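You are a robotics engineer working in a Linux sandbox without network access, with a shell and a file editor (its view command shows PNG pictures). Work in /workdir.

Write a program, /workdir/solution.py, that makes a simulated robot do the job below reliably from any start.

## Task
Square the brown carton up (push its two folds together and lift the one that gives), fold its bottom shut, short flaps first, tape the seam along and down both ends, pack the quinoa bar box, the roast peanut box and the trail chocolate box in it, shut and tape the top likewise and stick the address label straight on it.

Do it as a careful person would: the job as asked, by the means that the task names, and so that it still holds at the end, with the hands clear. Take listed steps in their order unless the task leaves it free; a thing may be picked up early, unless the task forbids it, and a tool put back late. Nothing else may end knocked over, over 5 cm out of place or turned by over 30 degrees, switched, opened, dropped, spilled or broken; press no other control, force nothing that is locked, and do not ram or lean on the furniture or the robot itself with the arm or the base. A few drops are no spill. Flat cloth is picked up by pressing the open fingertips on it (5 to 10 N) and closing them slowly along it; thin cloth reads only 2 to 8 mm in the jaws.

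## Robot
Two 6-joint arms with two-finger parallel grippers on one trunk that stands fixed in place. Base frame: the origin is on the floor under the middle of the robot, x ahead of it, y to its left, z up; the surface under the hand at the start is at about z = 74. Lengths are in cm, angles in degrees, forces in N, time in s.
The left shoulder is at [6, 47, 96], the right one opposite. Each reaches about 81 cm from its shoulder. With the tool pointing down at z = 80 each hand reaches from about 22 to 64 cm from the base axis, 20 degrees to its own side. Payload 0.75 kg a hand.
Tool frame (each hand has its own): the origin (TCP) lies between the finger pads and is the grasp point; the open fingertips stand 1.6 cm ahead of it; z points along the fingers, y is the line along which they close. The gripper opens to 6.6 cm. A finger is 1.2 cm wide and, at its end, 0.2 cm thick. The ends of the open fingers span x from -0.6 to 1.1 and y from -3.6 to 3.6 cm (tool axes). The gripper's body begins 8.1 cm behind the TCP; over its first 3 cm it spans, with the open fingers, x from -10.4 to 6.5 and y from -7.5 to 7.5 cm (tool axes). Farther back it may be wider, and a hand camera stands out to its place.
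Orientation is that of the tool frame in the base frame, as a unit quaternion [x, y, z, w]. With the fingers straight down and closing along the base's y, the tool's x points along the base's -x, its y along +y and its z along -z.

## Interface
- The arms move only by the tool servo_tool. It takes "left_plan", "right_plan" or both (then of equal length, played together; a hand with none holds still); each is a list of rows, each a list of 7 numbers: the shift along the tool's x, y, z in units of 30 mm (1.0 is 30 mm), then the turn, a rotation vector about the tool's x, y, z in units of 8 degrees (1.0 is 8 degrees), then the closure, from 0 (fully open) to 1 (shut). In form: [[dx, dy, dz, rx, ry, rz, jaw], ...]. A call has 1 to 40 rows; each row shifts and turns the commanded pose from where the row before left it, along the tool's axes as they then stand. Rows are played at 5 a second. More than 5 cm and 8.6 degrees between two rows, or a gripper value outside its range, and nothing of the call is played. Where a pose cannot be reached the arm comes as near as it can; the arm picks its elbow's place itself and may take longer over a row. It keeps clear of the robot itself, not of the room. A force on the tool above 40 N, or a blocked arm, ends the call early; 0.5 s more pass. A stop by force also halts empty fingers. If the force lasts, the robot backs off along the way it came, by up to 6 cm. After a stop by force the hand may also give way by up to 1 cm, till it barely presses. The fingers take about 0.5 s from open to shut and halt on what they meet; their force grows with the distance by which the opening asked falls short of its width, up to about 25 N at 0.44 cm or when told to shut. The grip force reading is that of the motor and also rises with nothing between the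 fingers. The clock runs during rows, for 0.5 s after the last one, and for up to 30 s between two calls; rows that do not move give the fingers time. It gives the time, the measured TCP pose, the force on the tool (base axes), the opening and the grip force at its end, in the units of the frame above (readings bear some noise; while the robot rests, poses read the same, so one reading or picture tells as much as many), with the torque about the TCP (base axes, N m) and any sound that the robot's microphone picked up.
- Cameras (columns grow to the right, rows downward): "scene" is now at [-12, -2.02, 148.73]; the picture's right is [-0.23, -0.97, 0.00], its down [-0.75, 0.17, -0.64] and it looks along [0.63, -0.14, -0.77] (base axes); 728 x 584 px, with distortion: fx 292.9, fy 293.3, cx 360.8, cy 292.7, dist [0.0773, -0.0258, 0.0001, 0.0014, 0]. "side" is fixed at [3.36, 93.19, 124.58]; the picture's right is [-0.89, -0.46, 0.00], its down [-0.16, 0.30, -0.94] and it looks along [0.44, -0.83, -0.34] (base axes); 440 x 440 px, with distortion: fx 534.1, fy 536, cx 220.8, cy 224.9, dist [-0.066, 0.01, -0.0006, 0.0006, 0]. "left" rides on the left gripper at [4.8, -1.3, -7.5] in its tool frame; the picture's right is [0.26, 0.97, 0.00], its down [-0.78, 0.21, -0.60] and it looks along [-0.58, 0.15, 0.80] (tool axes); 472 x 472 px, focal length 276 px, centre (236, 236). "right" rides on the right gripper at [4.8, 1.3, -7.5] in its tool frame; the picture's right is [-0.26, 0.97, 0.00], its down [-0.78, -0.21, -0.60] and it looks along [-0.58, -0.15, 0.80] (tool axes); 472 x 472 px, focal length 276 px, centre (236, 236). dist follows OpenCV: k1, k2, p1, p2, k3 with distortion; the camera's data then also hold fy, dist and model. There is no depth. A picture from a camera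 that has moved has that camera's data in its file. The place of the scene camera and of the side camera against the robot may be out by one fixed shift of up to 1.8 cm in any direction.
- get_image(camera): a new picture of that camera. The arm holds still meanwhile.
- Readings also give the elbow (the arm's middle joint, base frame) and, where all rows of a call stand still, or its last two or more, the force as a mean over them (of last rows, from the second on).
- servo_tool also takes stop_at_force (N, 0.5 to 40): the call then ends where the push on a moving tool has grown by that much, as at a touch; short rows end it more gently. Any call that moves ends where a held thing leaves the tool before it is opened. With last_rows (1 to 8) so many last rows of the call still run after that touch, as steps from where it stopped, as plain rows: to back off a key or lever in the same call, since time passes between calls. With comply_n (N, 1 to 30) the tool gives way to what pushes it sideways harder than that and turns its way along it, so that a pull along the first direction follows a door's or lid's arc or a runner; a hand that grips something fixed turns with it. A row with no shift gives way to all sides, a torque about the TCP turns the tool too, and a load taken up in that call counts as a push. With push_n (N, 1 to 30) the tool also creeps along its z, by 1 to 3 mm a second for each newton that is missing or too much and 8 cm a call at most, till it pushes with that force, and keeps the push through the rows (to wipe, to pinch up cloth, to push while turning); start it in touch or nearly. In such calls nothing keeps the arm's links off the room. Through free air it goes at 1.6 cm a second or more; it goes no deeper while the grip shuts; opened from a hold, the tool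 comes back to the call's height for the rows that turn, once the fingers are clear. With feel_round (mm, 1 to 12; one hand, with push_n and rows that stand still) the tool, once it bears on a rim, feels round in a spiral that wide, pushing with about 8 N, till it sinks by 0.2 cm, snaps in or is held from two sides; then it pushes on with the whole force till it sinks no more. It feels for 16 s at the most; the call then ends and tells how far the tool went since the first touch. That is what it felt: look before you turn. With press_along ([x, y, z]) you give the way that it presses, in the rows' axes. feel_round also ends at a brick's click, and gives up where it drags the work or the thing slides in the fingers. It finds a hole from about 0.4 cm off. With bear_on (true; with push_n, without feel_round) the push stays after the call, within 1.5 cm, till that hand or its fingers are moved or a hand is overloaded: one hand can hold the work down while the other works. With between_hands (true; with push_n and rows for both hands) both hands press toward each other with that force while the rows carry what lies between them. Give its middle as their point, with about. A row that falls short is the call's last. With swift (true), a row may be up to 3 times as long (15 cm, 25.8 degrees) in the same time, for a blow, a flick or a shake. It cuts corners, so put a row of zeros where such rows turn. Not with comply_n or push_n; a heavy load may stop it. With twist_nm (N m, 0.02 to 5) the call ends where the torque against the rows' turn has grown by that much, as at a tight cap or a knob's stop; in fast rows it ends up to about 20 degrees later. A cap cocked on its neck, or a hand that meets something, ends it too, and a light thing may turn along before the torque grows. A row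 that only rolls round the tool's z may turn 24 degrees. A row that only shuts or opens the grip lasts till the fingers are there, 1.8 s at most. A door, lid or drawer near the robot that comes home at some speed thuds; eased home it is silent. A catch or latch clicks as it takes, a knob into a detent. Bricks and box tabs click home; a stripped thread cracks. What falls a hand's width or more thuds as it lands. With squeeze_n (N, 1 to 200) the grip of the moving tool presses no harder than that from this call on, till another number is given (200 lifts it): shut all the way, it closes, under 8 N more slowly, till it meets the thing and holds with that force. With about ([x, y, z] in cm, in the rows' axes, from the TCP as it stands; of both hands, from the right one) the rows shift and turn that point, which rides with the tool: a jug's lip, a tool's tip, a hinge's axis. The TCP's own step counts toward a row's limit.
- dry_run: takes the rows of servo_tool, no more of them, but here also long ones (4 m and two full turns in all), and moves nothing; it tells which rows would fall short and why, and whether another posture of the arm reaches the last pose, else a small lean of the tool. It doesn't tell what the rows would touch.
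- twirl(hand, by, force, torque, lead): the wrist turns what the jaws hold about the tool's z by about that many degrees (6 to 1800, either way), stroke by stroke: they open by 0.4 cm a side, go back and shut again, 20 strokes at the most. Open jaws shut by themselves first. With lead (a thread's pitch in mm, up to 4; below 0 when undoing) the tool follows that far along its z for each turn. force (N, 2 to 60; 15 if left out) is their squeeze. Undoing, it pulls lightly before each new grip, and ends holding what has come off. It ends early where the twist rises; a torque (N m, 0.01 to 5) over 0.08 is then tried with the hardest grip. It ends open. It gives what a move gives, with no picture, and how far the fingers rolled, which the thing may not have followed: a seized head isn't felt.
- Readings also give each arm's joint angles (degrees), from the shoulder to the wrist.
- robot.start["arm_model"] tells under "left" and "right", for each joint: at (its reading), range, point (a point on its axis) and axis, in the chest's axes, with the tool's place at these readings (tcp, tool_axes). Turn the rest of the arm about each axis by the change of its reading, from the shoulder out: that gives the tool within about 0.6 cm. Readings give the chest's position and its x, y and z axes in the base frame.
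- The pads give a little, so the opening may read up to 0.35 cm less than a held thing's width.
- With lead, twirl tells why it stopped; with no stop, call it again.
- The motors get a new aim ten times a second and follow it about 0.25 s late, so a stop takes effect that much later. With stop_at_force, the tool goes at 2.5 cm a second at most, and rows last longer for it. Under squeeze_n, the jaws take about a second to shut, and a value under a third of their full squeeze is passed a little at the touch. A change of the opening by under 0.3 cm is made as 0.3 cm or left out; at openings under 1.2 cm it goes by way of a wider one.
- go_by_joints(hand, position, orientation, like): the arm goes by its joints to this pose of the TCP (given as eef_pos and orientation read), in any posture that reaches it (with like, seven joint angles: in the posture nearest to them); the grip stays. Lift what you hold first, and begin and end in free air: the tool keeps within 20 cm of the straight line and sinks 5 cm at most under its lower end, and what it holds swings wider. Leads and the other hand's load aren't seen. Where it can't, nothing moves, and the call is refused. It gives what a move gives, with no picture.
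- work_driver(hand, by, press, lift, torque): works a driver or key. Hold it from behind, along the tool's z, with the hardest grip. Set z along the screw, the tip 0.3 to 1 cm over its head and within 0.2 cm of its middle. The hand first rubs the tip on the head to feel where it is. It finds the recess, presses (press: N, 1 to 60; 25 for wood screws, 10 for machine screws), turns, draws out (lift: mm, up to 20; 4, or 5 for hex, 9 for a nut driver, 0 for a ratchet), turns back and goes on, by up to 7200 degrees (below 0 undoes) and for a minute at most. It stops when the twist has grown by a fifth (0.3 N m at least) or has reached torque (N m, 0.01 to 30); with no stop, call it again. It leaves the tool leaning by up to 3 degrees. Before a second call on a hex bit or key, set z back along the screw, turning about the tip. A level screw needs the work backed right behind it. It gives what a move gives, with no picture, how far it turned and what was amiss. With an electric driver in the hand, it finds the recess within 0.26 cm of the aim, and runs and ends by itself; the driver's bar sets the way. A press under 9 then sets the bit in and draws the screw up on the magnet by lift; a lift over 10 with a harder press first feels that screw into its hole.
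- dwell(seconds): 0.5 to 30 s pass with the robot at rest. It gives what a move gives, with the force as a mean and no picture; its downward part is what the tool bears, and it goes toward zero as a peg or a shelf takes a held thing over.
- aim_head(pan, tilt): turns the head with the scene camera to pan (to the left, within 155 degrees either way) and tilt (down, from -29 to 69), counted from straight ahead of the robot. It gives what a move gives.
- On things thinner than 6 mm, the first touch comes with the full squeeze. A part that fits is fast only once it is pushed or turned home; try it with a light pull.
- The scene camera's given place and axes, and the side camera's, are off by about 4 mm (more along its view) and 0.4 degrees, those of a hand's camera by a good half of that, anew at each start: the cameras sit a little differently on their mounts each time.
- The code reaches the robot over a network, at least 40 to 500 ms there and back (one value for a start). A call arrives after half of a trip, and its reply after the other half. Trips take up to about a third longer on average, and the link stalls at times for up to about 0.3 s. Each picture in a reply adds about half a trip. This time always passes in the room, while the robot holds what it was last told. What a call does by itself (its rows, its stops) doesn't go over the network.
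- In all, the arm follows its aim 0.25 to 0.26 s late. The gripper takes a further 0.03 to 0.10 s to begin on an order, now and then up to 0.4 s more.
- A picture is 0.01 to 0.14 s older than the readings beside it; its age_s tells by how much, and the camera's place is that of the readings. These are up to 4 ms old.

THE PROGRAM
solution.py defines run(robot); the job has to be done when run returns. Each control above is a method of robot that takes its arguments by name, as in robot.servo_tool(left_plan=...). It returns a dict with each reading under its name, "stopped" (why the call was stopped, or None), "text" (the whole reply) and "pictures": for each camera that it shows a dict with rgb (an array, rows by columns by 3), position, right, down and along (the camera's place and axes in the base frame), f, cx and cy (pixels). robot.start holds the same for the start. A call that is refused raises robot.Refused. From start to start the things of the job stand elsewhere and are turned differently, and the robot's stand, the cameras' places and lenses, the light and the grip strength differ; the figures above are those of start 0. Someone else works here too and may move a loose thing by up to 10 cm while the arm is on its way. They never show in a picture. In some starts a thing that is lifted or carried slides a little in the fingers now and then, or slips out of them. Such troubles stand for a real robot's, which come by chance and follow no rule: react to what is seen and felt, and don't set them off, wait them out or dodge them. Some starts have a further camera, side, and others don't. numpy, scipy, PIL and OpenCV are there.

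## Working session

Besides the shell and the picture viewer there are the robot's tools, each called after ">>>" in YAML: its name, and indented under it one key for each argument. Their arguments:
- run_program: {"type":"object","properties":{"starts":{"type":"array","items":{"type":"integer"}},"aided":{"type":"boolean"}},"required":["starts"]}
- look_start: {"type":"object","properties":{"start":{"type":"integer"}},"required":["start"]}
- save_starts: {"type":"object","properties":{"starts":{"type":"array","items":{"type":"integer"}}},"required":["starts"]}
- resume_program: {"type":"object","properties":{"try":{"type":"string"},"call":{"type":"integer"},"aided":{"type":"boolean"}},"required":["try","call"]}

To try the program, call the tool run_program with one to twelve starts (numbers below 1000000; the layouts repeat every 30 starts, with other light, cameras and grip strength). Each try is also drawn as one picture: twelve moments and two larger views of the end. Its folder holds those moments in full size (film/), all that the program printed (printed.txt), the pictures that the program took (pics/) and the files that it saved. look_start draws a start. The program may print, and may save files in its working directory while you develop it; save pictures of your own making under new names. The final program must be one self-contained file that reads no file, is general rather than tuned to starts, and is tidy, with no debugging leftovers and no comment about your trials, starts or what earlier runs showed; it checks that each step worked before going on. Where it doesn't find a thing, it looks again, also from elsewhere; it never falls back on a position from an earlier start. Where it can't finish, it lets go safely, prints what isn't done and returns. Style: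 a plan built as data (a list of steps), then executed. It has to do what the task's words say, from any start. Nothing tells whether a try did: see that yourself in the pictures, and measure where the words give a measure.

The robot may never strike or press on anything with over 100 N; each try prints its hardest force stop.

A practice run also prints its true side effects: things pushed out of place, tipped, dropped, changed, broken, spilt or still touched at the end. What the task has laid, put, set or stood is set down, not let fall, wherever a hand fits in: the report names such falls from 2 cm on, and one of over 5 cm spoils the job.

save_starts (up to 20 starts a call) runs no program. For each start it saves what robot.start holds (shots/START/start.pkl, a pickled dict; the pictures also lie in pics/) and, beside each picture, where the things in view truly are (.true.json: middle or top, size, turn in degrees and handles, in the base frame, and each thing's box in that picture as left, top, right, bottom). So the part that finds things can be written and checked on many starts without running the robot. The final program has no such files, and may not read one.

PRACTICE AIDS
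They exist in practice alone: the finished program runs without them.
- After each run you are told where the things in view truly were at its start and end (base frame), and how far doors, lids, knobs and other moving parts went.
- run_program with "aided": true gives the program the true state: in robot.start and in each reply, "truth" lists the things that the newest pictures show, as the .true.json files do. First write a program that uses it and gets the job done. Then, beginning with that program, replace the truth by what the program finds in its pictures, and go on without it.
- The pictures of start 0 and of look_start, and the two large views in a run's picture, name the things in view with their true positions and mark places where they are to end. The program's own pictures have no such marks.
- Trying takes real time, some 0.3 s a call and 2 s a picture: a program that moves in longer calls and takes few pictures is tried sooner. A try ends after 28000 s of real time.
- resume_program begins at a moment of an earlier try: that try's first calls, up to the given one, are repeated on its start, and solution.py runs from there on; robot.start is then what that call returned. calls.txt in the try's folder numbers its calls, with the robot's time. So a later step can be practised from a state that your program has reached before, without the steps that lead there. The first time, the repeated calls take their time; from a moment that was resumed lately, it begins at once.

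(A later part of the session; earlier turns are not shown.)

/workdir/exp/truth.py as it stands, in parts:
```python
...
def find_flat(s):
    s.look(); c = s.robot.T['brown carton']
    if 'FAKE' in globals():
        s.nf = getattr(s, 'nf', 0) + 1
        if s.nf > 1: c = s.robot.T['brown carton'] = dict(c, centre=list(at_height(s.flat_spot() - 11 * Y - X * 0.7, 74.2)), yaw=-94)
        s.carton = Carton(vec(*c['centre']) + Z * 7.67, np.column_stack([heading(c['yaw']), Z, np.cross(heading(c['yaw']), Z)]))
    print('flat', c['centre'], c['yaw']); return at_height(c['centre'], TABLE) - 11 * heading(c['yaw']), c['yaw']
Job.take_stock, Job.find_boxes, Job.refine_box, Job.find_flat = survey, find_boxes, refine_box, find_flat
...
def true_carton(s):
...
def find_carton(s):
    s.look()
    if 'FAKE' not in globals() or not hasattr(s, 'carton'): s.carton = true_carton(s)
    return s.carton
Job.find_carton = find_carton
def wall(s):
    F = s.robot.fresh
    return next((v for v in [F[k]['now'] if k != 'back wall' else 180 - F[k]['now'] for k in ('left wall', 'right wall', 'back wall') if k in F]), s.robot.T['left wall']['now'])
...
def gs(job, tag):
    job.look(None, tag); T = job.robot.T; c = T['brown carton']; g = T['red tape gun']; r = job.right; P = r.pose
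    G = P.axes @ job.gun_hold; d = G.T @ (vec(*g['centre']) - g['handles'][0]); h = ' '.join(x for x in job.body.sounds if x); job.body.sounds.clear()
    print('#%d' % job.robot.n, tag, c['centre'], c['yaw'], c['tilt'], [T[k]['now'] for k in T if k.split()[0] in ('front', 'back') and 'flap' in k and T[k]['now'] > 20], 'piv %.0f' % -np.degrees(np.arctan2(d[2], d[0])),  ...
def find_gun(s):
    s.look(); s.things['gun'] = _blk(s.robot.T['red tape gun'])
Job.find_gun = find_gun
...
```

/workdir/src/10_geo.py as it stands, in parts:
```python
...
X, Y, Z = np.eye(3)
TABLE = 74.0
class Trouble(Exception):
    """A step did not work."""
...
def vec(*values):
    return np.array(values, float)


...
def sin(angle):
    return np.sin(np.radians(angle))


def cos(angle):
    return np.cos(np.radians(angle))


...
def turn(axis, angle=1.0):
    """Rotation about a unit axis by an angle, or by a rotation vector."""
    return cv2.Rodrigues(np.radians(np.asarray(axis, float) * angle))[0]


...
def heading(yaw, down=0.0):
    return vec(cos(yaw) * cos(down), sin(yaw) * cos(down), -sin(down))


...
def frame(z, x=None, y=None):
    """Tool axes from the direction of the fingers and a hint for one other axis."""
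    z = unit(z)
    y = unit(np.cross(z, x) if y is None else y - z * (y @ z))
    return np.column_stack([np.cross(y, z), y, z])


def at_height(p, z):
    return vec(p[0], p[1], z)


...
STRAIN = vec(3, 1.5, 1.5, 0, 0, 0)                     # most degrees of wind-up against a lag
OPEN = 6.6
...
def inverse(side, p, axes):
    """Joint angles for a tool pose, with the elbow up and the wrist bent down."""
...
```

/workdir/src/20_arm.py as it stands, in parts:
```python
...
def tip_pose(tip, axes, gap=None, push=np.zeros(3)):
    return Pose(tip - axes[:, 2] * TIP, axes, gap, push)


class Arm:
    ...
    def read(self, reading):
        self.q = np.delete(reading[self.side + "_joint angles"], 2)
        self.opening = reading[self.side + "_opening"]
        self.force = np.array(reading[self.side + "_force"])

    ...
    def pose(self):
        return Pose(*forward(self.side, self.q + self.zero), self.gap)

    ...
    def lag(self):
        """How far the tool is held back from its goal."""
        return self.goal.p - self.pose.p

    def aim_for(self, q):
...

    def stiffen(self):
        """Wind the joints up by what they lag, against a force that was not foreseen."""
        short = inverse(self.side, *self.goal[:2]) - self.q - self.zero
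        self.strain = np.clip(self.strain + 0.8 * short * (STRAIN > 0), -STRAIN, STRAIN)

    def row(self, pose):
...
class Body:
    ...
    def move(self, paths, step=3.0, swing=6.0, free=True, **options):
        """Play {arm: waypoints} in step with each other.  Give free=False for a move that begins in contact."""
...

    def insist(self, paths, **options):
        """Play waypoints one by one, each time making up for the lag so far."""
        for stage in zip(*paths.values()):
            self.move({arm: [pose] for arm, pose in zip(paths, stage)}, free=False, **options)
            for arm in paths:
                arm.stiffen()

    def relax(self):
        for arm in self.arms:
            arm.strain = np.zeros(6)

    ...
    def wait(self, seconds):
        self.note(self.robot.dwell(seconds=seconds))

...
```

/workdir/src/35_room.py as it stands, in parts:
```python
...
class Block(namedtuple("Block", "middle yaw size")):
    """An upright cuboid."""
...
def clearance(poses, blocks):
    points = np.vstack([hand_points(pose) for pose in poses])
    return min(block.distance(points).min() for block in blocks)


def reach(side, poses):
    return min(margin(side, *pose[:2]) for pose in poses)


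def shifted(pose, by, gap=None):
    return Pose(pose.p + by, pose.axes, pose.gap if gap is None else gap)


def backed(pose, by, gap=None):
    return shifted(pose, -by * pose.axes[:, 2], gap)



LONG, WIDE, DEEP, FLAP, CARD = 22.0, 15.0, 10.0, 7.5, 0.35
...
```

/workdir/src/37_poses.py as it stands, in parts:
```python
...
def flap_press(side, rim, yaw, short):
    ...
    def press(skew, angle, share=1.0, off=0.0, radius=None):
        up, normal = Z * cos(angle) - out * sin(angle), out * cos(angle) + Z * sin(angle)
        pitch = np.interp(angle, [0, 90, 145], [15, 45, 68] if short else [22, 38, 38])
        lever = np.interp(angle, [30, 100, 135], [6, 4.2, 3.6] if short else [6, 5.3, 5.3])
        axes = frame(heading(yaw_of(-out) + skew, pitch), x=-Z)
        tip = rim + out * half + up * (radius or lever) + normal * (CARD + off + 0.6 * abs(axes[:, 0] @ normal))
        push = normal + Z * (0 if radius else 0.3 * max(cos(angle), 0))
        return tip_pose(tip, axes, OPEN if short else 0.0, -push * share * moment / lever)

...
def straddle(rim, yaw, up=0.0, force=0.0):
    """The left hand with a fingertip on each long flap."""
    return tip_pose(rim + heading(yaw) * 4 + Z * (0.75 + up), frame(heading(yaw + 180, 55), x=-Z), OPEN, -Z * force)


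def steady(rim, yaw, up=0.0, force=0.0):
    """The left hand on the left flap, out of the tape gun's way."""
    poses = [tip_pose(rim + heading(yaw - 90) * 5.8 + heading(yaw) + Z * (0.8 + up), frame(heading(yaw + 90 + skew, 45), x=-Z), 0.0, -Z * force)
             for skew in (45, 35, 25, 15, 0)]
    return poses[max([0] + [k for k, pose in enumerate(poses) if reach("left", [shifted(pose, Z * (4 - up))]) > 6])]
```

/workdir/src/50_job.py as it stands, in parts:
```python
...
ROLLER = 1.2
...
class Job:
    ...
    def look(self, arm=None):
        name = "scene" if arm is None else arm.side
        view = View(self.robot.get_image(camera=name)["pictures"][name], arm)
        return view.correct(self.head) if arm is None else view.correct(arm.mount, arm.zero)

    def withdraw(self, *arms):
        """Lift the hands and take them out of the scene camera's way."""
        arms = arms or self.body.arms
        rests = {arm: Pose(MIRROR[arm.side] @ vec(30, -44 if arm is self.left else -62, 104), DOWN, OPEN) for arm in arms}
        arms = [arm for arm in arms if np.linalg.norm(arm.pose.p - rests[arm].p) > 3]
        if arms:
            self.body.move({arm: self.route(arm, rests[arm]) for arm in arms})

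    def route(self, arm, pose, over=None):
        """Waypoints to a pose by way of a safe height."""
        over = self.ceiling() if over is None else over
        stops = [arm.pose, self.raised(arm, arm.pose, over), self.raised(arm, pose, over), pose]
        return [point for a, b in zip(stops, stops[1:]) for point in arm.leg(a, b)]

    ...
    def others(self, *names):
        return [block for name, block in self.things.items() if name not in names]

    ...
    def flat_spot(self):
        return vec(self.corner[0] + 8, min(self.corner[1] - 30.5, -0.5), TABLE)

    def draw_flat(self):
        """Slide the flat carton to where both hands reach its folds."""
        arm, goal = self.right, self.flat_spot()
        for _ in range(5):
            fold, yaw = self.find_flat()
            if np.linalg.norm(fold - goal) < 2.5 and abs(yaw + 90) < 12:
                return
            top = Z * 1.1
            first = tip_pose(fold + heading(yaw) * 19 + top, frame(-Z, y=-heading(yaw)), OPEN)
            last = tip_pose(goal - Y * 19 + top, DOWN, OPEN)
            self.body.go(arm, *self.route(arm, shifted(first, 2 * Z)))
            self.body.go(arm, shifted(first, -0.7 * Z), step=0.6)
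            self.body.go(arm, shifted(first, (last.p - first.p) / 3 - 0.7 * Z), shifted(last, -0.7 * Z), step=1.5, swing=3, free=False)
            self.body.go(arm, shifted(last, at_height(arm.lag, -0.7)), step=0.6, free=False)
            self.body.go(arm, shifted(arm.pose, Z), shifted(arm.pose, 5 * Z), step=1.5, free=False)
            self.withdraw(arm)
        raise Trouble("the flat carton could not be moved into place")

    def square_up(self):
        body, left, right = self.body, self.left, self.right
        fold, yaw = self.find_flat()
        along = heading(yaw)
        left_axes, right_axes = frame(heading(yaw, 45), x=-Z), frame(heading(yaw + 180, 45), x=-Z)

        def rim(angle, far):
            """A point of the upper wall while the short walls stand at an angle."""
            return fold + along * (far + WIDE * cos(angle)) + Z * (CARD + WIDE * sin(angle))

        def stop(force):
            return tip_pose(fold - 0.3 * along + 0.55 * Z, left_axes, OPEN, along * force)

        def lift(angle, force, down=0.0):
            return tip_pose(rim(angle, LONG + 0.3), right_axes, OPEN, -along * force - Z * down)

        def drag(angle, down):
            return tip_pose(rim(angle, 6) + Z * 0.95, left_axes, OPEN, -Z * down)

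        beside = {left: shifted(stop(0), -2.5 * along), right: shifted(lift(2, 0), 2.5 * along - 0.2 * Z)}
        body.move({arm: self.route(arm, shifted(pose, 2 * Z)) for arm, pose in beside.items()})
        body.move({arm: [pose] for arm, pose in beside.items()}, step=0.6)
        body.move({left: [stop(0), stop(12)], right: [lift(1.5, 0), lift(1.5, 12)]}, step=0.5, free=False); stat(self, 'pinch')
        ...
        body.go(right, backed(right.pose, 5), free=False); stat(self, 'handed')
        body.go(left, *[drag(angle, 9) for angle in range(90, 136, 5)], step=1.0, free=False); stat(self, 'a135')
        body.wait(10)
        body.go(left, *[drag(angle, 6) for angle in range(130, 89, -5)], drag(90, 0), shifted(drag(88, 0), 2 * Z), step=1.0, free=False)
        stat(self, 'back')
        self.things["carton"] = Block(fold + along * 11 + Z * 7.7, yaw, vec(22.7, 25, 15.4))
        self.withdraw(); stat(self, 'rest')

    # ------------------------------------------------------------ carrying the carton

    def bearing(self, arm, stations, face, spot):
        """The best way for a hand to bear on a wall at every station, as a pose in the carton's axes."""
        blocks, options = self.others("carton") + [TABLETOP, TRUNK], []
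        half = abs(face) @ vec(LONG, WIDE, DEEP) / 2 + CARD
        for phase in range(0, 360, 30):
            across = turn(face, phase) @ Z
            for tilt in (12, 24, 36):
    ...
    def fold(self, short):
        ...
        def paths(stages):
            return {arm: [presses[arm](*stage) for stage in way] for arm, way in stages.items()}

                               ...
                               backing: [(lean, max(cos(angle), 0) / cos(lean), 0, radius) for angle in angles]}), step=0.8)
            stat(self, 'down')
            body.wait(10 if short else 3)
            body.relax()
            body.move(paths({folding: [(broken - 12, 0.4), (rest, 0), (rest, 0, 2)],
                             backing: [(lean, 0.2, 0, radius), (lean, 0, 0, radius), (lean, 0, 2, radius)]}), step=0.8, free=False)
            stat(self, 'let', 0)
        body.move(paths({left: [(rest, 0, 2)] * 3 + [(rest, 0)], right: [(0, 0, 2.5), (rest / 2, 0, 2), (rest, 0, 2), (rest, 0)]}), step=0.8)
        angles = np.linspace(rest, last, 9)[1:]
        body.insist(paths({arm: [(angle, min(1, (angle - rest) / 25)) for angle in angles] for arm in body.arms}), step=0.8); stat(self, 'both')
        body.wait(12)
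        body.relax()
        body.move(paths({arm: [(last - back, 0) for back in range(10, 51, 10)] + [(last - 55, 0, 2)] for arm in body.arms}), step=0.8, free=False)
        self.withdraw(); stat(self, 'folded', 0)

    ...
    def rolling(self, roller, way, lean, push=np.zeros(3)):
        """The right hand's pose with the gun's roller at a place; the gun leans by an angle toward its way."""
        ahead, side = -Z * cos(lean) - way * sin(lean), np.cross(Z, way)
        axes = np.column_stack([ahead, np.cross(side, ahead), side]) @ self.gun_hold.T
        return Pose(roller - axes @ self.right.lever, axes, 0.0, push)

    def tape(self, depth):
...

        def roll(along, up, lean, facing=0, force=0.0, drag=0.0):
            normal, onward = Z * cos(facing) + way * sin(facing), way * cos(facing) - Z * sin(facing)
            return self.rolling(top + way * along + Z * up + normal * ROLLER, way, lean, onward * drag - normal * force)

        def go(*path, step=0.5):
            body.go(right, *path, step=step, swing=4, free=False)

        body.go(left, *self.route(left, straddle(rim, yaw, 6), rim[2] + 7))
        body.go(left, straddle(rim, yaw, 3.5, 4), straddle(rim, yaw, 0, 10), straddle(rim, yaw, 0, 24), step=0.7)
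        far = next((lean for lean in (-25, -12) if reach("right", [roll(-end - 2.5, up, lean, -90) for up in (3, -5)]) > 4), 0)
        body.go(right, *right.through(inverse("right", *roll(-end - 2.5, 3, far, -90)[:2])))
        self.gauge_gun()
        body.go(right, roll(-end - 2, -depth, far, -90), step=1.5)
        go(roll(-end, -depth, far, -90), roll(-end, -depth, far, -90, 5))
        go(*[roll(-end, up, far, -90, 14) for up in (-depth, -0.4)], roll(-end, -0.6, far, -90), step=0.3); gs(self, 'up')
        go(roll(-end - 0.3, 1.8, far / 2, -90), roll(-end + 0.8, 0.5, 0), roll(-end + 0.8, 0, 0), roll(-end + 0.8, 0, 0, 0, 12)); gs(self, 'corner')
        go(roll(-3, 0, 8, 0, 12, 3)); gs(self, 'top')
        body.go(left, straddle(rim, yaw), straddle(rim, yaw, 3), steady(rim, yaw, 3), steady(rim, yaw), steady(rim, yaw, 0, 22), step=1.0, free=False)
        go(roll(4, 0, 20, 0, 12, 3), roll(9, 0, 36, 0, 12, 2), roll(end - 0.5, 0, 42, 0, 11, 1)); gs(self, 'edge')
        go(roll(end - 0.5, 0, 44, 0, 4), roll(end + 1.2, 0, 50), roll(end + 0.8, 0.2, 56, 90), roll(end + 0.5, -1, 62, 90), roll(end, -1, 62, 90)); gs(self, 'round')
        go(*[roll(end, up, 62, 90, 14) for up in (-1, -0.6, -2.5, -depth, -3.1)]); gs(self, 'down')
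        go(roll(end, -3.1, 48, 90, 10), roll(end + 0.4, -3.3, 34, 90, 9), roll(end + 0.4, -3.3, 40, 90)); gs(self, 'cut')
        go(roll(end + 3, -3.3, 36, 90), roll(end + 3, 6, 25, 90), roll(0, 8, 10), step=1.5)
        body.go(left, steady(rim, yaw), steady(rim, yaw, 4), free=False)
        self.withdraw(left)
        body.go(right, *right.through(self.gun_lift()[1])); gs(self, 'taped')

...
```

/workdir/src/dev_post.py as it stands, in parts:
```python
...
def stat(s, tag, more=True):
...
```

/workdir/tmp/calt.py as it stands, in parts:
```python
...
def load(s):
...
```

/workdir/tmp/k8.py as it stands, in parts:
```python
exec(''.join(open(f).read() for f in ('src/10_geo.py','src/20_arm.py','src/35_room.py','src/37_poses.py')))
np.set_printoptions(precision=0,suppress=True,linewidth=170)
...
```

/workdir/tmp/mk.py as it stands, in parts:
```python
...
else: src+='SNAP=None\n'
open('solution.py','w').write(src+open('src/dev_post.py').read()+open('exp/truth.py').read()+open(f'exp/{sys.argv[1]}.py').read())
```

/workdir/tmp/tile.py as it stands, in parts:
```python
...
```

```bash
cd /workdir && python3 - <<'E'
import pickle,numpy as np
np.set_printoptions(precision=1,suppress=True,linewidth=200)
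L=pickle.load(open('runs/058_start1/log.pkl','rb'))['log']
for e in L:
    if 91<=e['n']<=101:
        r=e['r']; print(e['n'],r['time_s'],np.array(r['left_eef_pos']),'aim',e['aim']['left'][0],'goal',e['goal']['left'][0],np.array(r['left_force']),np.array(r['left_joint angles']),r['stopped'])
L=pickle.load(open('runs/058_start7/log.pkl','rb'))['log']
for e in L:
    if 85<=e['n']<=95:
        r=e['r']; print(e['n'],r['time_s'],np.array(r['left_eef_pos']),'aim',e['aim']['left'][0],'goal',e['goal']['left'][0],np.array(r['left_force']),np.array(r['left_joint angles']),r['stopped'])
E
ls runs/058_start1/film; python3 tmp/tile.py tmp/t.png 3 2 runs/058_start1/092sa85.png@200,150,520,400 runs/058_start1/095stop.png@200,150,520,400 runs/058_start7/086sa85.png@200,150,520,400 runs/058_start7/089stop.png@200,150,520,400 runs/058_start7/093sa135.png@200,150,520,400 runs/058_start7/198sboth.png@200,150,520,400
```

```text
91 204.2 [41.3 -3.6 75.8] aim [41.1 -4.1 76.3] goal [41.  -3.6 75.7] [-0.2  3.   8.8] [ 46.2  53.2   0.   76.9  66.5  31.2 -95.6] None
93 207.4 [ 41.  -11.8  93.6] aim [ 41.3 -12.   95. ] goal [ 40.9 -11.4  93.3] [-4.3  5.1 -0.7] [ 51.9  49.5   0.   47.2  34.9  49.8 -51.5] None
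94 209.2 [ 40.8 -11.3  89.1] aim [ 41.  -11.4  89.9] goal [ 40.9 -11.4  91.3] [0.4 0.4 0.9] [ 51.9  51.7   0.   50.9  36.7  46.6 -54.6] None
96 210.4 [ 40.8 -11.3  89. ] aim [ 41.  -11.4  89.9] goal [ 40.9 -11.4  91.3] [0.5 0.1 2.3] [ 51.8  51.7   0.   50.9  36.7  46.6 -54.6] None
98 215.1 [41.   1.3 84.8] aim [41.4  1.  87.2] goal [41.1  0.7 87. ] [ 3.8 -3.3 -2.5] [ 42.4  37.1   0.   87.5  56.3  37.9 -86.2] None
100 225.8 [40.9  1.3 84.8] aim [41.4  1.  87.2] goal [41.1  0.7 87. ] [ 2.9 -3.5 -3.2] [ 42.4  37.1   0.   87.5  56.3  37.9 -86.2] None
101 230.9 [ 41.3 -10.6  93.3] aim [ 41.3 -11.   96.2] goal [ 40.9 -10.4  93.4] [-0.8  0.6 -1.2] [ 50.9  47.    0.   52.5  36.9  47.4 -54.5] None
85 182.1 [40.5  0.9 75.4] aim [40.2  0.3 75.8] goal [41.   1.1 75.7] [-0.4  4.2  3.9] [  42.8   48.8    0.    87.1   72.2   32.9 -107.8] None
87 185.2 [40.1 -7.1 93.2] aim [40.7 -7.5 94.4] goal [40.9 -6.7 93.3] [-3.7  4.1  0.2] [ 49.6  39.8   0.   65.2  39.4  45.7 -61.6] None
88 187.2 [40.8 -7.  91.1] aim [40.4 -6.7 89.6] goal [40.9 -6.7 91.3] [-2.2  1.3 14.9] [ 49.1  41.8   0.   65.8  41.4  43.9 -64.6] None
90 188.6 [40.7 -7.2 91. ] aim [40.4 -6.7 89.6] goal [40.9 -6.7 91.3] [ 0.6 -2.5 14.7] [ 49.1  41.9   0.   65.8  41.7  43.7 -64.8] None
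92 193.3 [40.8  5.7 85.6] aim [40.6  5.5 86.7] goal [41.1  5.4 87. ] [ 2.3 -0.8  2. ] [ 38.3  31.8   0.   95.5  58.5  39.6 -94.4] None
94 204.0 [40.8  5.7 85.6] aim [40.6  5.5 86.7] goal [41.1  5.4 87. ] [ 2.9 -1.3  0.7] [ 38.3  31.8   0.   95.5  58.6  39.6 -94.5] None
95 209.2 [40.9 -6.  92.7] aim [40.7 -6.4 96. ] goal [40.9 -5.7 93.4] [ 0.1 -0.6 -1.3] [ 48.1  39.3   0.   67.   40.8  45.7 -63.6] None
00_0s.png
01_20s.png
02_58s.png
03_100s.png
04_126s.png
05_144s.png
06_178s.png
07_196s.png
08_209s.png
09_238s.png
10_263s.png
11_305s.png
(1000, 1920, 3)
```

View /workdir/tmp/t.png

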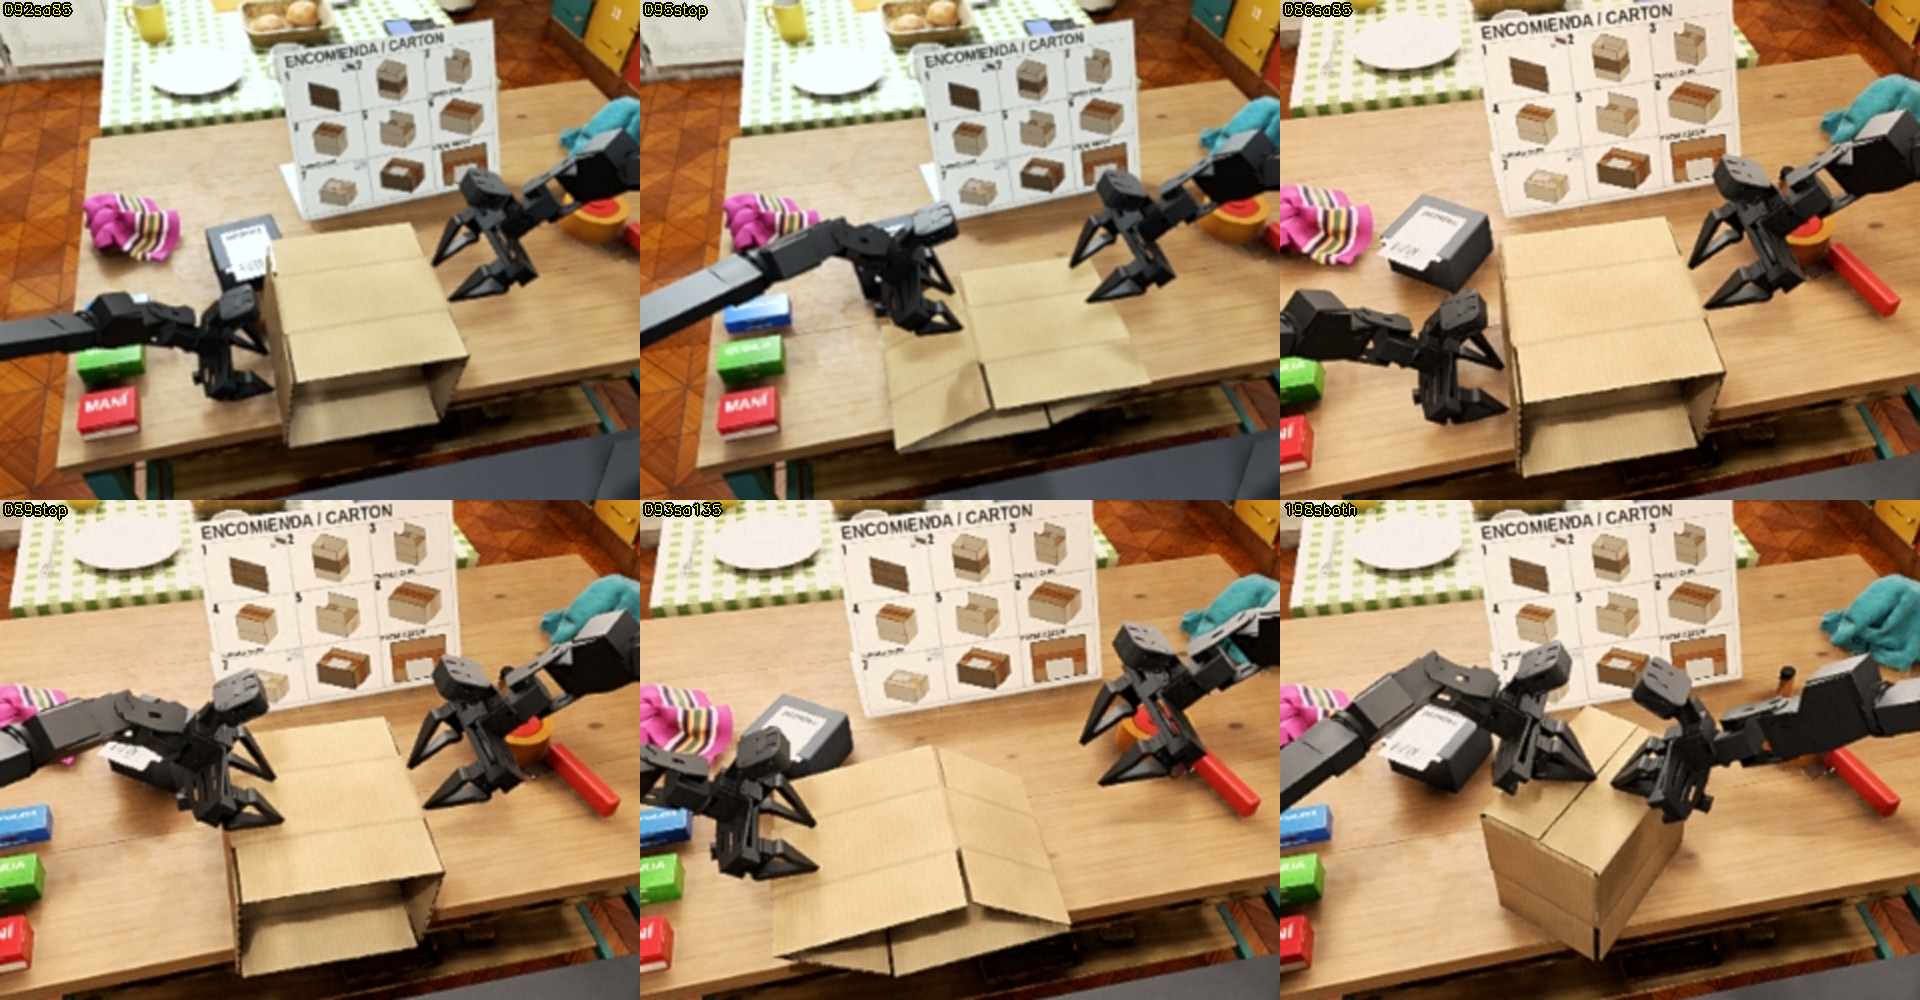

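```bash
cd /workdir && cat > tmp/lag.py <<'E'
# lag.py run from to side
import pickle,numpy as np,sys
np.set_printoptions(precision=1,suppress=True,linewidth=200)
G={}; exec(open('src/10_geo.py').read(),G)
D=pickle.load(open(f'runs/{sys.argv[1]}/log.pkl','rb')); L=D['log']; Z={a['side']:a['zero'] for a in D['snaps']['end']['arms']}
for e in L:
    if int(sys.argv[2])<=e['n']<=int(sys.argv[3]):
        r=e['r']; o=[]
        for h in sys.argv[4:]:
            q=np.delete(r[h+'_joint angles'],2)+Z[h]; p,A=G['forward'](h,q); g=e['goal'][h]; tip=p+1.6*A[:,2]
            o+=[h[0].upper(),tip,'lag',g[0]+1.6*g[1][:,2]-tip,'push',g[3],'F',np.array(r[h+'_force']).round(),q.round()]
        print(e['n'],r['time_s'],*o,r['stopped'] or '',r.get('heard') or '')
E
python3 tmp/lag.py 058_start7 186 201 left; python3 tmp/lag.py 058_start7 189 199 right; python3 tmp/lag.py 058_start7 211 226 right
```

```text
186 389.6 L [ 44.3 -10.1  95.7] lag [-0.1  0.1  0.1] push [-2.4 -2.4 -5. ] F [-1. 10.  2.] [ 42.  56.  36.  56.  65. -78.]  
187 391.7 L [47.  -7.1 98. ] lag [ 0.  -0.1  0. ] push [0. 0. 0.] F [-7.  6. -0.] [ 38.  55.  36.  63.  69. -82.]  
189 394.9 L [45.8 -8.3 96.6] lag [-0.1 -0.1  0.7] push [0. 0. 0.] F [ 9. -7. -1.] [ 39.  55.  39.  63.  67. -82.]  
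190 395.9 L [45.8 -8.7 96.4] lag [-0.6 -0.3  0.6] push [-1.  -1.  -1.3] F [-4.  7. -0.] [ 40.  55.  38.  61.  66. -80.]  
191 396.7 L [45.4 -9.1 96.2] lag [-0.7 -0.4  0.3] push [-1.9 -1.9 -3. ] F [-4.  9.  0.] [ 41.  55.  38.  59.  66. -79.]  
192 397.5 L [45.1 -9.6 95.9] lag [-0.8 -0.3  0.1] push [-2.5 -2.5 -4.8] F [-3. 10.  2.] [ 42.  56.  36.  57.  65. -77.]  
193 398.3 L [44.9 -9.8 95.6] lag [-0.9 -0.4 -0.3] push [-2.1 -2.1 -5.2] F [-1.  9.  3.] [ 42.  56.  35.  55.  66. -76.]  
194 399.1 L [ 44.5 -10.2  94.9] lag [-0.9 -0.3 -0.2] push [-1.6 -1.6 -5.5] F [7. 2. 6.] [ 43.  57.  35.  54.  65. -75.]  
195 399.9 L [ 43.2 -11.   93.9] lag [ 0.3  0.3 -0. ] push [-1.1 -1.1 -5.6] F [1. 5. 4.] [ 44.  57.  34.  52.  65. -73.]  
196 400.7 L [ 41.  -12.1  93.2] lag [ 2.3  1.3 -0. ] push [-0.6 -0.6 -5.7] F [-4.  4.  4.] [ 47.  58.  34.  50.  65. -73.]  
197 401.4 L [ 41.3 -12.2  92.5] lag [ 2.   1.2 -0.1] push [-0.  -0.  -5.6] F [-9.  7.  6.] [ 47.  59.  31.  49.  67. -71.]  
199 414.1 L [ 41.3 -12.2  92.6] lag [ 2.   1.2 -0.2] push [-0.  -0.  -5.6] F [-8.  4.  5.] [ 47.  59.  31.  49.  67. -71.]  
200 417.5 L [46.  -8.2 98. ] lag [ 0.1  0.1 -0.1] push [0. 0. 0.] F [-7.  6. -1.] [ 39.  56.  34.  60.  69. -77.]  
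201 424.0 L [ 29.8  44.  102.4] lag [ 0.2 -0.  -0. ] push [0. 0. 0.] F [ 4. -0.  0.] [  8. -23. 116.  -0.  86.   8.]  
189 394.9 R [ 38.  -16.5  97.1] lag [-0.2  0.1  0.2] push [0. 0. 0.] F [-2. -2. -0.] [  32.   -4.  136.  113.   28. -129.]  
190 395.9 R [ 38.5 -15.9  96.7] lag [-0.2  0.1  0.2] push [ 1.   1.  -1.3] F [-4. -3.  4.] [  32.   -3.  134.  111.   26. -127.]  
191 396.7 R [ 38.9 -15.5  96.3] lag [-0.1  0.2  0.2] push [ 1.9  1.9 -3. ] F [-6. -5.  3.] [  33.   -2.  132.  108.   25. -123.]  
192 397.5 R [ 39.3 -15.1  95.8] lag [-0.1  0.2  0.1] push [ 2.5  2.5 -4.8] F [-5. -6.  4.] [  33.   -0.  130.  105.   23. -121.]  
193 398.3 R [ 39.6 -14.8  95.3] lag [-0.   0.2  0.1] push [ 2.1  2.1 -5.2] F [-5. -6.  6.] [  34.    1.  129.  102.   22. -117.]  
194 399.1 R [ 39.9 -14.4  94.7] lag [-0.   0.1 -0. ] push [ 1.6  1.6 -5.5] F [-5. -7.  6.] [  34.    2.  128.   99.   21. -114.]  
195 399.9 R [ 40.1 -14.1  93.8] lag [-0.   0.   0.1] push [ 1.1  1.1 -5.6] F [-4. -6.  4.] [  35.    4.  126.   96.   20. -112.]  
196 400.7 R [ 39.8 -13.4  93.2] lag [ 0.4 -0.5 -0. ] push [ 0.6  0.6 -5.7] F [-3. -2.  4.] [  36.    5.  125.   93.   20. -108.]  
197 401.4 R [ 40.1 -13.6  92.6] lag [ 0.1 -0.3 -0.2] push [ 0.   0.  -5.6] F [-2. -2.  6.] [  36.    6.  125.   90.   19. -106.]  
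199 414.1 R [ 40.2 -13.6  92.7] lag [ 0.1 -0.3 -0.3] push [ 0.   0.  -5.6] F [-2. -1.  7.] [  36.    6.  125.   90.   19. -105.]  
212 449.3 R [ 55.3 -54.2 106.8] lag [-0.1  0.1  0.1] push [0. 0. 0.] F [ 1. -0. -5.] [-15.  -6. 121. 104.  16.  54.]  
213 452.6 R [ 55.3 -54.2 106.8] lag [-0.1  0.1  0.1] push [0. 0. 0.] F [ 0.  0. -5.] [-15.  -6. 121. 104.  16.  54.]  
214 459.4 R [ 65.4 -24.7 110.2] lag [ 0.  -0.  -0.8] push [0. 0. 0.] F [-8. -0. -6.] [  6.  39.  39.  50.  74. -32.]  
216 461.4 R [ 65.  -24.5 102.6] lag [-0.1  0.1 -0.7] push [0. 0. 0.] F [-1. -0. -3.] [  7.  44.  38.  44.  78. -34.]  
217 463.1 R [ 63.4 -23.2 101. ] lag [-0.1  0.   1. ] push [-3.8  3.3 -0. ] F [ 8. -2. -4.] [  9.  41.  47.  44.  74. -36.]  
218 468.0 R [ 63.5 -23.2 105.1] lag [-0.2  0.   0.5] push [0. 0. 0.] F [11.  2. -1.] [  9.  42.  37.  43.  80. -30.]  rip
220 474.6 R [ 57.3 -18.5 107.9] lag [-0.7  1.3  2.4] push [  0.   0. -12.] F [ 2. -2. -3.] [ 24.  21.  63.  17.  61. -30.]  rip
222 479.5 R [ 51.2 -13.1 108.2] lag [-2.2  2.3  2.4] push [ -2.3   2.  -12. ] F [14. -2. -2.] [ 37.  14.  74.  -2.  52. -17.]  
224 486.6 R [ 48.2  -9.6 108. ] lag [ 0.9 -1.1  2.6] push [ -2.3   2.  -12. ] F [ 4.  3. -4.] [ 41.  13.  75.   0.  53. -10.]  snap
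225 495.4 R [ 35.1   1.5 107.2] lag [-0.4  0.2  2. ] push [ -1.6   1.4 -12. ] F [ 1. -7. -6.] [ 73.  21.  70. -45.  66.  24.]  
226 498.2 R [ 32.7   4.1 106.4] lag [-1.6  0.8  1.6] push [ -0.8   0.7 -11. ] F [  2. -10.  -6.] [ 79.  28.  63. -53.  73.  25.]  
```

```bash
cd /workdir && python3 - <<'E'
import pickle,numpy as np
np.set_printoptions(precision=1,suppress=True,linewidth=200)
D=pickle.load(open('runs/053_start3/log.pkl','rb')); L={e['n']:e for e in D['log']}; V={int(v['name'][:3]):v for v in D['views']}
for n in range(295,345):
    if n in L: r=L[n]['r']; print(n,r['time_s'],np.array(r['left_eef_pos']),r['left_opening'])
    if n in V: print(n,V[n]['name'],V[n]['step'],V[n]['truth'].get('roast peanut box',{}).get('centre'))
E
python3 - <<'E'
import pickle,numpy as np,glob
# any jump of a thing between consecutive views while hands are away
for f in sorted(glob.glob('/workdir/runs/0[2-5]*/log.pkl')):
    try: D=pickle.load(open(f,'rb'))
    except Exception as e: continue
    if not isinstance(D,dict) or 'views' not in D: continue
    last={}
    for v in D['views']:
        for k,t in v.get('truth',{}).items():
            if k in('roast peanut box','quinoa bar box','trail chocolate box','red tape gun','label feeder'):
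                if k in last and 3<np.linalg.norm(np.subtract(t['centre'],last[k][0]))<11 and abs(t['centre'][2]-last[k][0][2])<.2 and t['centre'][2]<79: print(f[14:25],k,last[k],t['centre'],v['name'],v.get('step'))
                last[k]=t['centre'],v['name']
E
```

```text
299 299s.png bend_(0,_(0, [36.9, 26.8, 76.0]
300 670.9 [33.9 10.  93.7] 6.6
301 672.3 [33.9 10.  89.4] 6.6
302 673.5 [33.9 10.  89.2] 0.25
303 679.1 [33.4 11.1 88.8] 0.28
304 304sbent.png bend_(0,_(0, [36.9, 26.8, 76.0]
305 689.8 [33.4 11.1 88.8] 0.28
306 693.2 [33.7 10.7 89.1] 0.26
307 694.3 [33.8 10.7 89.1] 6.58
308 695.7 [33.9 11.6 93.5] 6.58
309 700.7 [ 29.3  44.8 104. ] 6.58
310 310srest.png bend_(0,_(0, [36.9, 26.8, 76.0]
311 311s.png pack_quinoa_2.9_0.7 [36.9, 26.8, 76.0]
312 706.3 [45.4 28.9 83.1] 6.58
313 313l.png pack_quinoa_2.9_0.7 [36.9, 26.8, 76.0]
314 708.4 [45.3 27.6 77.4] 6.58
315 710.1 [45.5 27.5 77.4] 4.71
316 711.5 [45.6 28.2 81.4] 4.71
317 317s.png pack_quinoa_2.9_0.7 [36.9, 26.8, 76.0]
318 716.4 [37.   0.6 89.2] 4.71
319 718.4 [36.8  0.9 81.1] 4.71
320 719.9 [36.8  0.8 78.4] 4.71
321 321sdown.png pack_quinoa_2.9_0.7 [36.9, 26.8, 76.0]
322 322l.png pack_quinoa_2.9_0.7 [36.9, 26.8, 76.0]
323 721.3 [36.8  0.9 78.2] 5.41
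324 723.5 [36.9  0.8 88.5] 5.41
325 325l.png pack_quinoa_2.9_0.7 [36.9, 26.8, 76.0]
326 728.6 [ 29.   44.8 104. ] 6.6
327 327spacked.png pack_quinoa_2.9_0.7 [36.9, 26.8, 76.0]
328 328s.png pack_roast_-2.8_0.7 [36.9, 26.8, 76.0]
329 734.2 [36.2 28.7 83.5] 6.6
330 330l.png pack_roast_-2.8_0.7 [36.9, 26.8, 76.0]
331 736.3 [36.  27.2 77.6] 6.6
332 740.0 [36.1 27.1 77.6] 0.0
333 742.0 [36.5 28.3 83.9] 6.6
334 747.5 [ 29.3  44.6 104.1] 6.6
335 335s.png pack_roast_-2.8_0.7 [39.8, 18.2, 76.0]
336 752.0 [41.6 18.5 81.1] 3.94
337 753.6 [40.9 18.7 79.6] 3.94
338 755.2 [38.9 22.4 79.7] 3.88
339 756.8 [41.2 22.7 83.9] 3.94
340 760.9 [ 29.4  44.7 104.3] 6.6
341 341s.png pack_roast_-2.8_0.7 [37.9, 21.8, 76.0]
342 766.4 [37.2 23.7 83.3] 6.6
343 343l.png pack_roast_-2.8_0.7 [37.9, 21.8, 76.0]
344 768.5 [37.3 22.3 77.9] 6.6
022_start3/ trail chocolate box ([53.0, 5.4, 75.5], '051s.png') [50.6, 8.4, 75.5] 057s.png set_aside_trail_2
052_start3/ trail chocolate box ([56.0, 27.2, 75.5], '331l.png') [58.8, 18.5, 75.5] 336s.png pack_trail_-3.2_0.7
053_start3/ roast peanut box ([36.9, 26.8, 76.0], '330l.png') [39.8, 18.2, 76.0] 335s.png pack_roast_-2.8_0.7
053_start3/ roast peanut box ([39.8, 18.2, 76.0], '335s.png') [37.9, 21.8, 76.0] 341s.png pack_roast_-2.8_0.7
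053_start3/ quinoa bar box ([36.4, 0.5, 76.6], '391spinched.png') [38.3, -5.3, 76.6] 396sswung.png swing_110
053_start3/ quinoa bar box ([37.9, -5.4, 76.6], '449spinched.png') [38.7, -10.8, 76.6] 454sswung.png swing_136
053_start3/ roast peanut box ([40.5, -10.7, 76.6], '449spinched.png') [43.2, -14.6, 76.6] 454sswung.png swing_136
058_start0/ trail chocolate box ([47.6, -3.7, 75.5], '051s.png') [45.5, -1.0, 75.5] 057s.png set_aside_trail_2
058_start1/ quinoa bar box ([40.4, -8.8, 75.9], '040s.png') [38.7, -2.7, 75.9] 046s.png set_aside_quinoa_1
058_start1/ trail chocolate box ([50.7, -6.0, 75.5], '057s.png') [46.3, -0.6, 75.5] 063s.png set_aside_trail_2
058_start7/ trail chocolate box ([53.7, 6.4, 75.5], '051s.png') [50.7, 9.2, 75.5] 057s.png set_aside_trail_2
```

```bash
cd /workdir && cp -r src src_058 && python3 - <<'E'
s=open('src/50_job.py').read()
a=s.index('    def draw_flat(self):'); b=s.index('    # ------------------------------------------------------------ carrying the carton')
new='''    def draw_flat(self):
        """Slide the flat carton to where both hands reach its folds."""
        body, goal = self.body, self.flat_spot()

        def press(arm, fold, yaw, up=0.0, push=np.zeros(3)):
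            return tip_pose(fold + heading(yaw) * spots[arm] + Z * (0.9 + up),
                            frame(heading(yaw, 50), x=-Z) if arm is self.left else frame(-Z, y=-heading(yaw)), OPEN, push)

        for _ in range(5):
            fold, yaw = self.find_flat()[:2]
            if np.linalg.norm(fold - goal) < 2.5 and abs(yaw + 90) < 6:
                return
            spots = {self.left: 2.5, self.right: 29}
            if reach("left", [press(self.left, fold, yaw, up) for up in (0, 5)]) < 5 or clearance([press(self.left, fold, yaw)], self.others()) < 1:
                spots = {self.right: 19}
            body.move({arm: self.route(arm, press(arm, fold, yaw, 2)) for arm in spots})
            body.move({arm: [press(arm, fold, yaw), press(arm, fold, yaw, 0, -6 * Z)] for arm in spots}, step=0.6)
            body.insist({arm: [press(arm, fold + (goal - fold) * t, yaw - (yaw + 90) * t, 0, -6 * Z) for t in (0.3, 0.7, 1, 1)] for arm in spots},
                        normal=Z, step=1.5, swing=3); stat(self, 'drawn')
            body.relax()
            body.move({arm: [press(arm, goal, -90), press(arm, goal, -90, 5)] for arm in spots}, step=1.5, free=False)
            self.withdraw()
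        raise Trouble("the flat carton could not be moved into place")

    def square_up(self):
        """Push the folds together, lift the right one and take it well past square, so that the tube stays open."""
        body, left, right = self.body, self.left, self.right
        fold, yaw, start = self.find_flat()
        along = heading(yaw)

        def stop(force, off=0.0):
            return tip_pose(fold - (0.3 + off) * along + 0.55 * Z, frame(heading(yaw, 45), x=-Z), OPEN, along * force)

        def lift(angle, force=0.0, down=0.0, roll=0.0):
            """The right hand at its fold; rolled about its fingers, it has a tip on the wall to each side."""
            axes = frame(heading(yaw + 180, max(45, angle / 2)), x=-Z) @ turn(Z, roll)
            corner = fold + along * (LONG + 0.3 + WIDE * cos(angle)) + Z * (CARD + WIDE * sin(angle) + abs(roll) / 110)
            sink = 1.9 * abs(roll) / 45 * cos(angle / 2) / sin(angle / 2)
            return tip_pose(corner + axes[:, 2] * sink, axes, OPEN, -along * force - Z * down)

        roll = max((45, -45), key=lambda option: reach("right", [lift(angle, roll=option) for angle in (85, 135)]))
        start = max(start, 1.5)
        beside = {left: stop(0, 2.5), right: shifted(lift(start), 2.5 * along)}
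        body.move({arm: self.route(arm, shifted(pose, 2 * Z)) for arm, pose in beside.items()})
        body.move({arm: [pose] for arm, pose in beside.items()}, step=0.6)
        force = np.interp(start, [10, 40], [12, 6])
        body.move({left: [stop(0), stop(force)], right: [lift(start), lift(start, force)]}, step=0.5, free=False); stat(self, 'pinch')
        span, angle = np.linalg.norm(left.tip - right.tip), start
        if start < 20:
            for angle, force in ((28, 14), (35, 18), (42, 22)):
                body.move({left: [stop(force)], right: [lift(angle - 7, force), lift(angle, force)]}, step=0.7, free=False)
                if span - np.linalg.norm(left.tip - right.tip) > (angle / 28) ** 2 * 0.6:
                    break
            else:
                raise Trouble("the carton does not open")
        rise = [stage for stage in ((angle + 4, 8, 0), (55, 6, 1), (70, 5, 4), (80, 4, 6)) if angle < stage[0] <= 80]
        rise += [(84, 4, 8, roll), (86, 3, 16, roll)]
        body.move({left: [stop(stage[1]) for stage in rise], right: [lift(*stage) for stage in rise]}, step=1.0, free=False); stat(self, 'a85')
        body.wait(4)
        body.go(left, shifted(stop(0, 5), Z), shifted(stop(0, 16), 12 * Z), free=False); stat(self, 'handed')
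        body.go(right, *[lift(*stage, roll) for stage in ((95, 3, 16), (105, 2, 12), (115, 1, 9), (125, 0, 7), (135, 0, 6))], step=1.0, free=False); stat(self, 'a135')
        body.wait(10)
        body.go(right, *[lift(angle, 0, max(angle - 100, 0) / 6, roll) for angle in range(125, 84, -10)], backed(lift(85, roll=roll), 4), step=1.0, free=False)
        self.things["carton"] = Block(fold + along * 11 + Z * 7.7, yaw, vec(22.7, 25, 15.4))
        self.withdraw(); stat(self, 'rest')

'''
s=s[:a]+new+s[b:]
old=s[s.index("        angles = np.linspace(rest, last, 9)[1:]"):s.index("        self.withdraw(); stat(self, 'folded', 0)")]
s=s.replace(old,'''        shutting = paths({arm: [(angle, min(1, (angle - rest) / 25)) for angle in np.linspace(rest, last, 9)[1:]] for arm in body.arms})
        if short:
            body.insist(shutting, step=0.8)
            leaving = [(last - back, 0) for back in range(10, 51, 10)] + [(last - 55, 0, 2)]
        else:
            body.move(shutting, step=0.8, free=False)
            body.move(paths({arm: [(last, 1.3)] for arm in body.arms}), free=False)
            leaving = [(last, 0), (last, 0, 3), (last, 0, 6, 3)]
        stat(self, 'both')
        body.wait(12)
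        body.relax()
        body.move(paths({arm: leaving for arm in body.arms}), step=0.8, free=False)
''')
old=s[s.index("        go(roll(-end - 0.3, 1.8, far / 2, -90)"):s.index("        go(roll(end, -3.1, 48, 90, 10)")]
s=s.replace(old,'''        go(roll(-end - 0.3, 1.8, far / 2, -90))
        steer(*[roll(-end + 1.2, 0.8, 0)] * 3); gs(self, 'over')
        go(roll(-end + 1.2, 0, 0), roll(-end + 1.2, 0, 0, 0, 12)); gs(self, 'corner')
        steer(roll(-7, 0, 3, 0, 12), roll(-3, 0, 8, 0, 12)); gs(self, 'top')
        body.go(left, straddle(rim, yaw), straddle(rim, yaw, 3), steady(rim, yaw, 3), steady(rim, yaw), steady(rim, yaw, 0, 22), step=1.0, free=False)
        steer(roll(0.5, 0, 14, 0, 12), roll(4, 0, 20, 0, 12), roll(9, 0, 36, 0, 12), roll(end - 0.5, 0, 42, 0, 11)); gs(self, 'edge')
        go(roll(end - 0.5, 0, 44, 0, 4), roll(end + 1.2, 0, 50))
        steer(*[roll(end + 0.8, 0.2, 56, 90)] * 2)
        go(roll(end + 0.5, -1, 62, 90))
        body.relax()
        go(roll(end, -1, 62, 90)); gs(self, 'round')
        go(*[roll(end, up, 62, 90, 14) for up in (-1, -0.6, -2.5, -depth, -3.1)]); gs(self, 'down')
''')
s=s.replace('''        def roll(along, up, lean, facing=0, force=0.0, drag=0.0):
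            normal, onward = Z * cos(facing) + way * sin(facing), way * cos(facing) - Z * sin(facing)
            return self.rolling(top + way * along + Z * up + normal * ROLLER, way, lean, onward * drag - normal * force)
''','''        def roll(along, up, lean, facing=0, force=0.0):
            normal = Z * cos(facing) + way * sin(facing)
            return self.rolling(top + way * along + Z * up + normal * ROLLER, way, lean, -normal * force)

        def steer(*path):
            body.insist({right: path}, normal=Z, step=0.5, swing=4)
''')
open('src/50_job.py','w').write(s)

s=open('src/20_arm.py').read()
s=s.replace('''        """How far the tool is held back from its goal."""
        return self.goal.p - self.pose.p
''','''        """How far the point where the tool bears is held back from its goal."""
        return self.goal.p - self.pose.p + (self.goal.axes - self.pose.axes) @ self.lever
''')
s=s.replace('''    def stiffen(self):
        """Wind the joints up by what they lag, against a force that was not foreseen."""
        short = inverse(self.side, *self.goal[:2]) - self.q - self.zero
        self.strain = np.clip(self.strain + 0.8 * short * (STRAIN > 0), -STRAIN, STRAIN)
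''','''    def stiffen(self, normal=None):
        """Wind the joints up by what they lag, against a force that was not foreseen; not along a given normal."""
        q = inverse(self.side, *self.goal[:2])
        if normal is None:
            self.strain = np.clip(self.strain + 0.8 * (q - self.q - self.zero) * (STRAIN > 0), -STRAIN, STRAIN)
        else:
            short = inverse(self.side, self.goal.p + self.lag - normal * (self.lag @ normal), self.goal.axes) - q
            self.strain = self.strain + 0.7 * short
''')
s=s.replace('''    def insist(self, paths, **options):''','''    def insist(self, paths, normal=None, **options):''')
s=s.replace('''                arm.stiffen()''','''                arm.stiffen(normal)''')
open('src/20_arm.py','w').write(s)
s=open('src/37_poses.py').read()
s=s.replace("[6, 5.3, 5.3]","[6, 4.6, 4.6]")
open('src/37_poses.py','w').write(s)
s=open('exp/truth.py').read()
s=s.replace("return at_height(c['centre'], TABLE) - 11 * heading(c['yaw']), c['yaw']","return at_height(c['centre'], TABLE) - 11 * heading(c['yaw']), c['yaw'], 0 if 'FAKE' in globals() else wall(s)")
s=s.replace("    s.look(); c = s.robot.T['brown carton']\n    if 'FAKE'","    s.look(); c = s.robot.T['brown carton']\n    if 'FAKE'")
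open('exp/truth.py','w').write(s)
E
cat tmp/fall.sh; python3 tmp/mk.py all && sh tmp/fall.sh 0 1 2 7
```

```text
for s in ${@:-0 1 2 3 4 5 6 7 8 9 10 11}; do echo $s; done | xargs -P2 -I{} sh -c 'echo "{}: $(python3 tmp/fake.py {} 2>&1 | cut -c1-260 | grep -v "^end\|^$" | head -5)"' | sed "s/('square_up', 'left', 'table'): -0.0//"
1: -- fold_False from call 169 >> #196 Trouble('the left arm cannot reach that far') [('fold', 887), ('move', 245)]  L tip[43.7 -9.8 90.4] lag[ 0.2 -0.2  2. ] F[-1. -0.  0.] R tip[ 39.8 -14.2  91.2] lag[0.3 0.3 1.1] F[0. 0. 0.]
    {}
2: -- fold_False from call 163 >> #190 Trouble('the left arm cannot reach that far') [('fold', 887), ('move', 245)]  L tip[43.7 -9.8 90.4] lag[ 0.2 -0.2  2. ] F[1. 0. 0.] R tip[ 39.8 -14.2  91.2] lag[0.3 0.3 1.1] F[-0. -1. -1.]
    {}
0: -- stick_label+ from call 520 kinematics ok
    {, ('turn_over+', 'right', 'platform'): 0.3}
7: -- fold_False from call 163 >> #190 Trouble('the left arm cannot reach that far') [('fold', 887), ('move', 245)]  L tip[43.7 -9.8 90.4] lag[ 0.2 -0.2  2. ] F[ 1.  0. -0.] R tip[ 39.8 -14.2  91.2] lag[0.3 0.3 1.1] F[-0. -1.  0.]
    {}
```

```bash
cd /workdir && python3 - <<'E'
s=open('src/50_job.py').read()
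s=s.replace("leaving = [(last, 0), (last, 0, 3), (last, 0, 6, 3)]","leaving = [(last, 0), (last, 0, 2), (last, 0, 3.5, 1.5)]")
open('src/50_job.py','w').write(s)
s=open('src/20_arm.py').read()
s=s.replace("self.strain = self.strain + 0.7 * short","self.strain = np.clip(self.strain + 0.7 * short, -STRAIN[0], STRAIN[0])")
open('src/20_arm.py','w').write(s)
E
python3 tmp/mk.py all && sh tmp/fall.sh
```

```text
0: -- stick_label+ from call 520 kinematics ok
    {, ('turn_over+', 'right', 'platform'): 0.3}
1: -- stick_label+ from call 533 kinematics ok
    {, ('take_label+', 'left', 'feeder'): 0.9}
2: -- stick_label+ from call 518 kinematics ok
    {}
3: -- stick_label+ from call 517 kinematics ok
    {, ('take_label+', 'left', 'feeder'): 0.9}
4: -- stick_label+ from call 519 kinematics ok
    {, ('take_label+', 'left', 'feeder'): 1.0}
5: -- stick_label+ from call 528 kinematics ok
    {, ('turn_over+', 'right', 'platform'): 0.3, ('take_label+', 'left', 'feeder'): 0.9}
6: -- stick_label+ from call 526 kinematics ok
    {, ('turn_over+', 'right', 'platform'): 0.3}
7: -- stick_label+ from call 519 kinematics ok
    {}
8: -- stick_label+ from call 512 kinematics ok
    {}
9: -- stick_label+ from call 523 kinematics ok
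    {, ('turn_over+', 'right', 'platform'): 0.3}
10: -- stick_label+ from call 518 kinematics ok
    {}
11: -- stick_label+ from call 518 kinematics ok
    {}
```

```bash
cd /workdir && python3 - <<'E'
s=open('exp/truth.py').read()
s=s.replace("    if 'FAKE' not in globals() or not hasattr(s, 'carton'): s.carton = true_carton(s)\n","    if 'FAKE' not in globals() or not hasattr(s, 'carton'): s.carton = true_carton(s)\n    assert 'FAKE' in globals() or 72 < wall(s) < 108\n")
s=s.replace("'L', job.left.lag, h[:60])\n","'L', job.left.lag, h[:60])\n    assert 'FAKE' in globals() or tag == 'taped' or abs(job.left.lag[2]) < 2.5\n")
open('exp/truth.py','w').write(s)
E
python3 tmp/mk.py all && sh tmp/fall.sh 0
```

```text
0: -- stick_label+ from call 520 kinematics ok
    {, ('turn_over+', 'right', 'platform'): 0.3}
```

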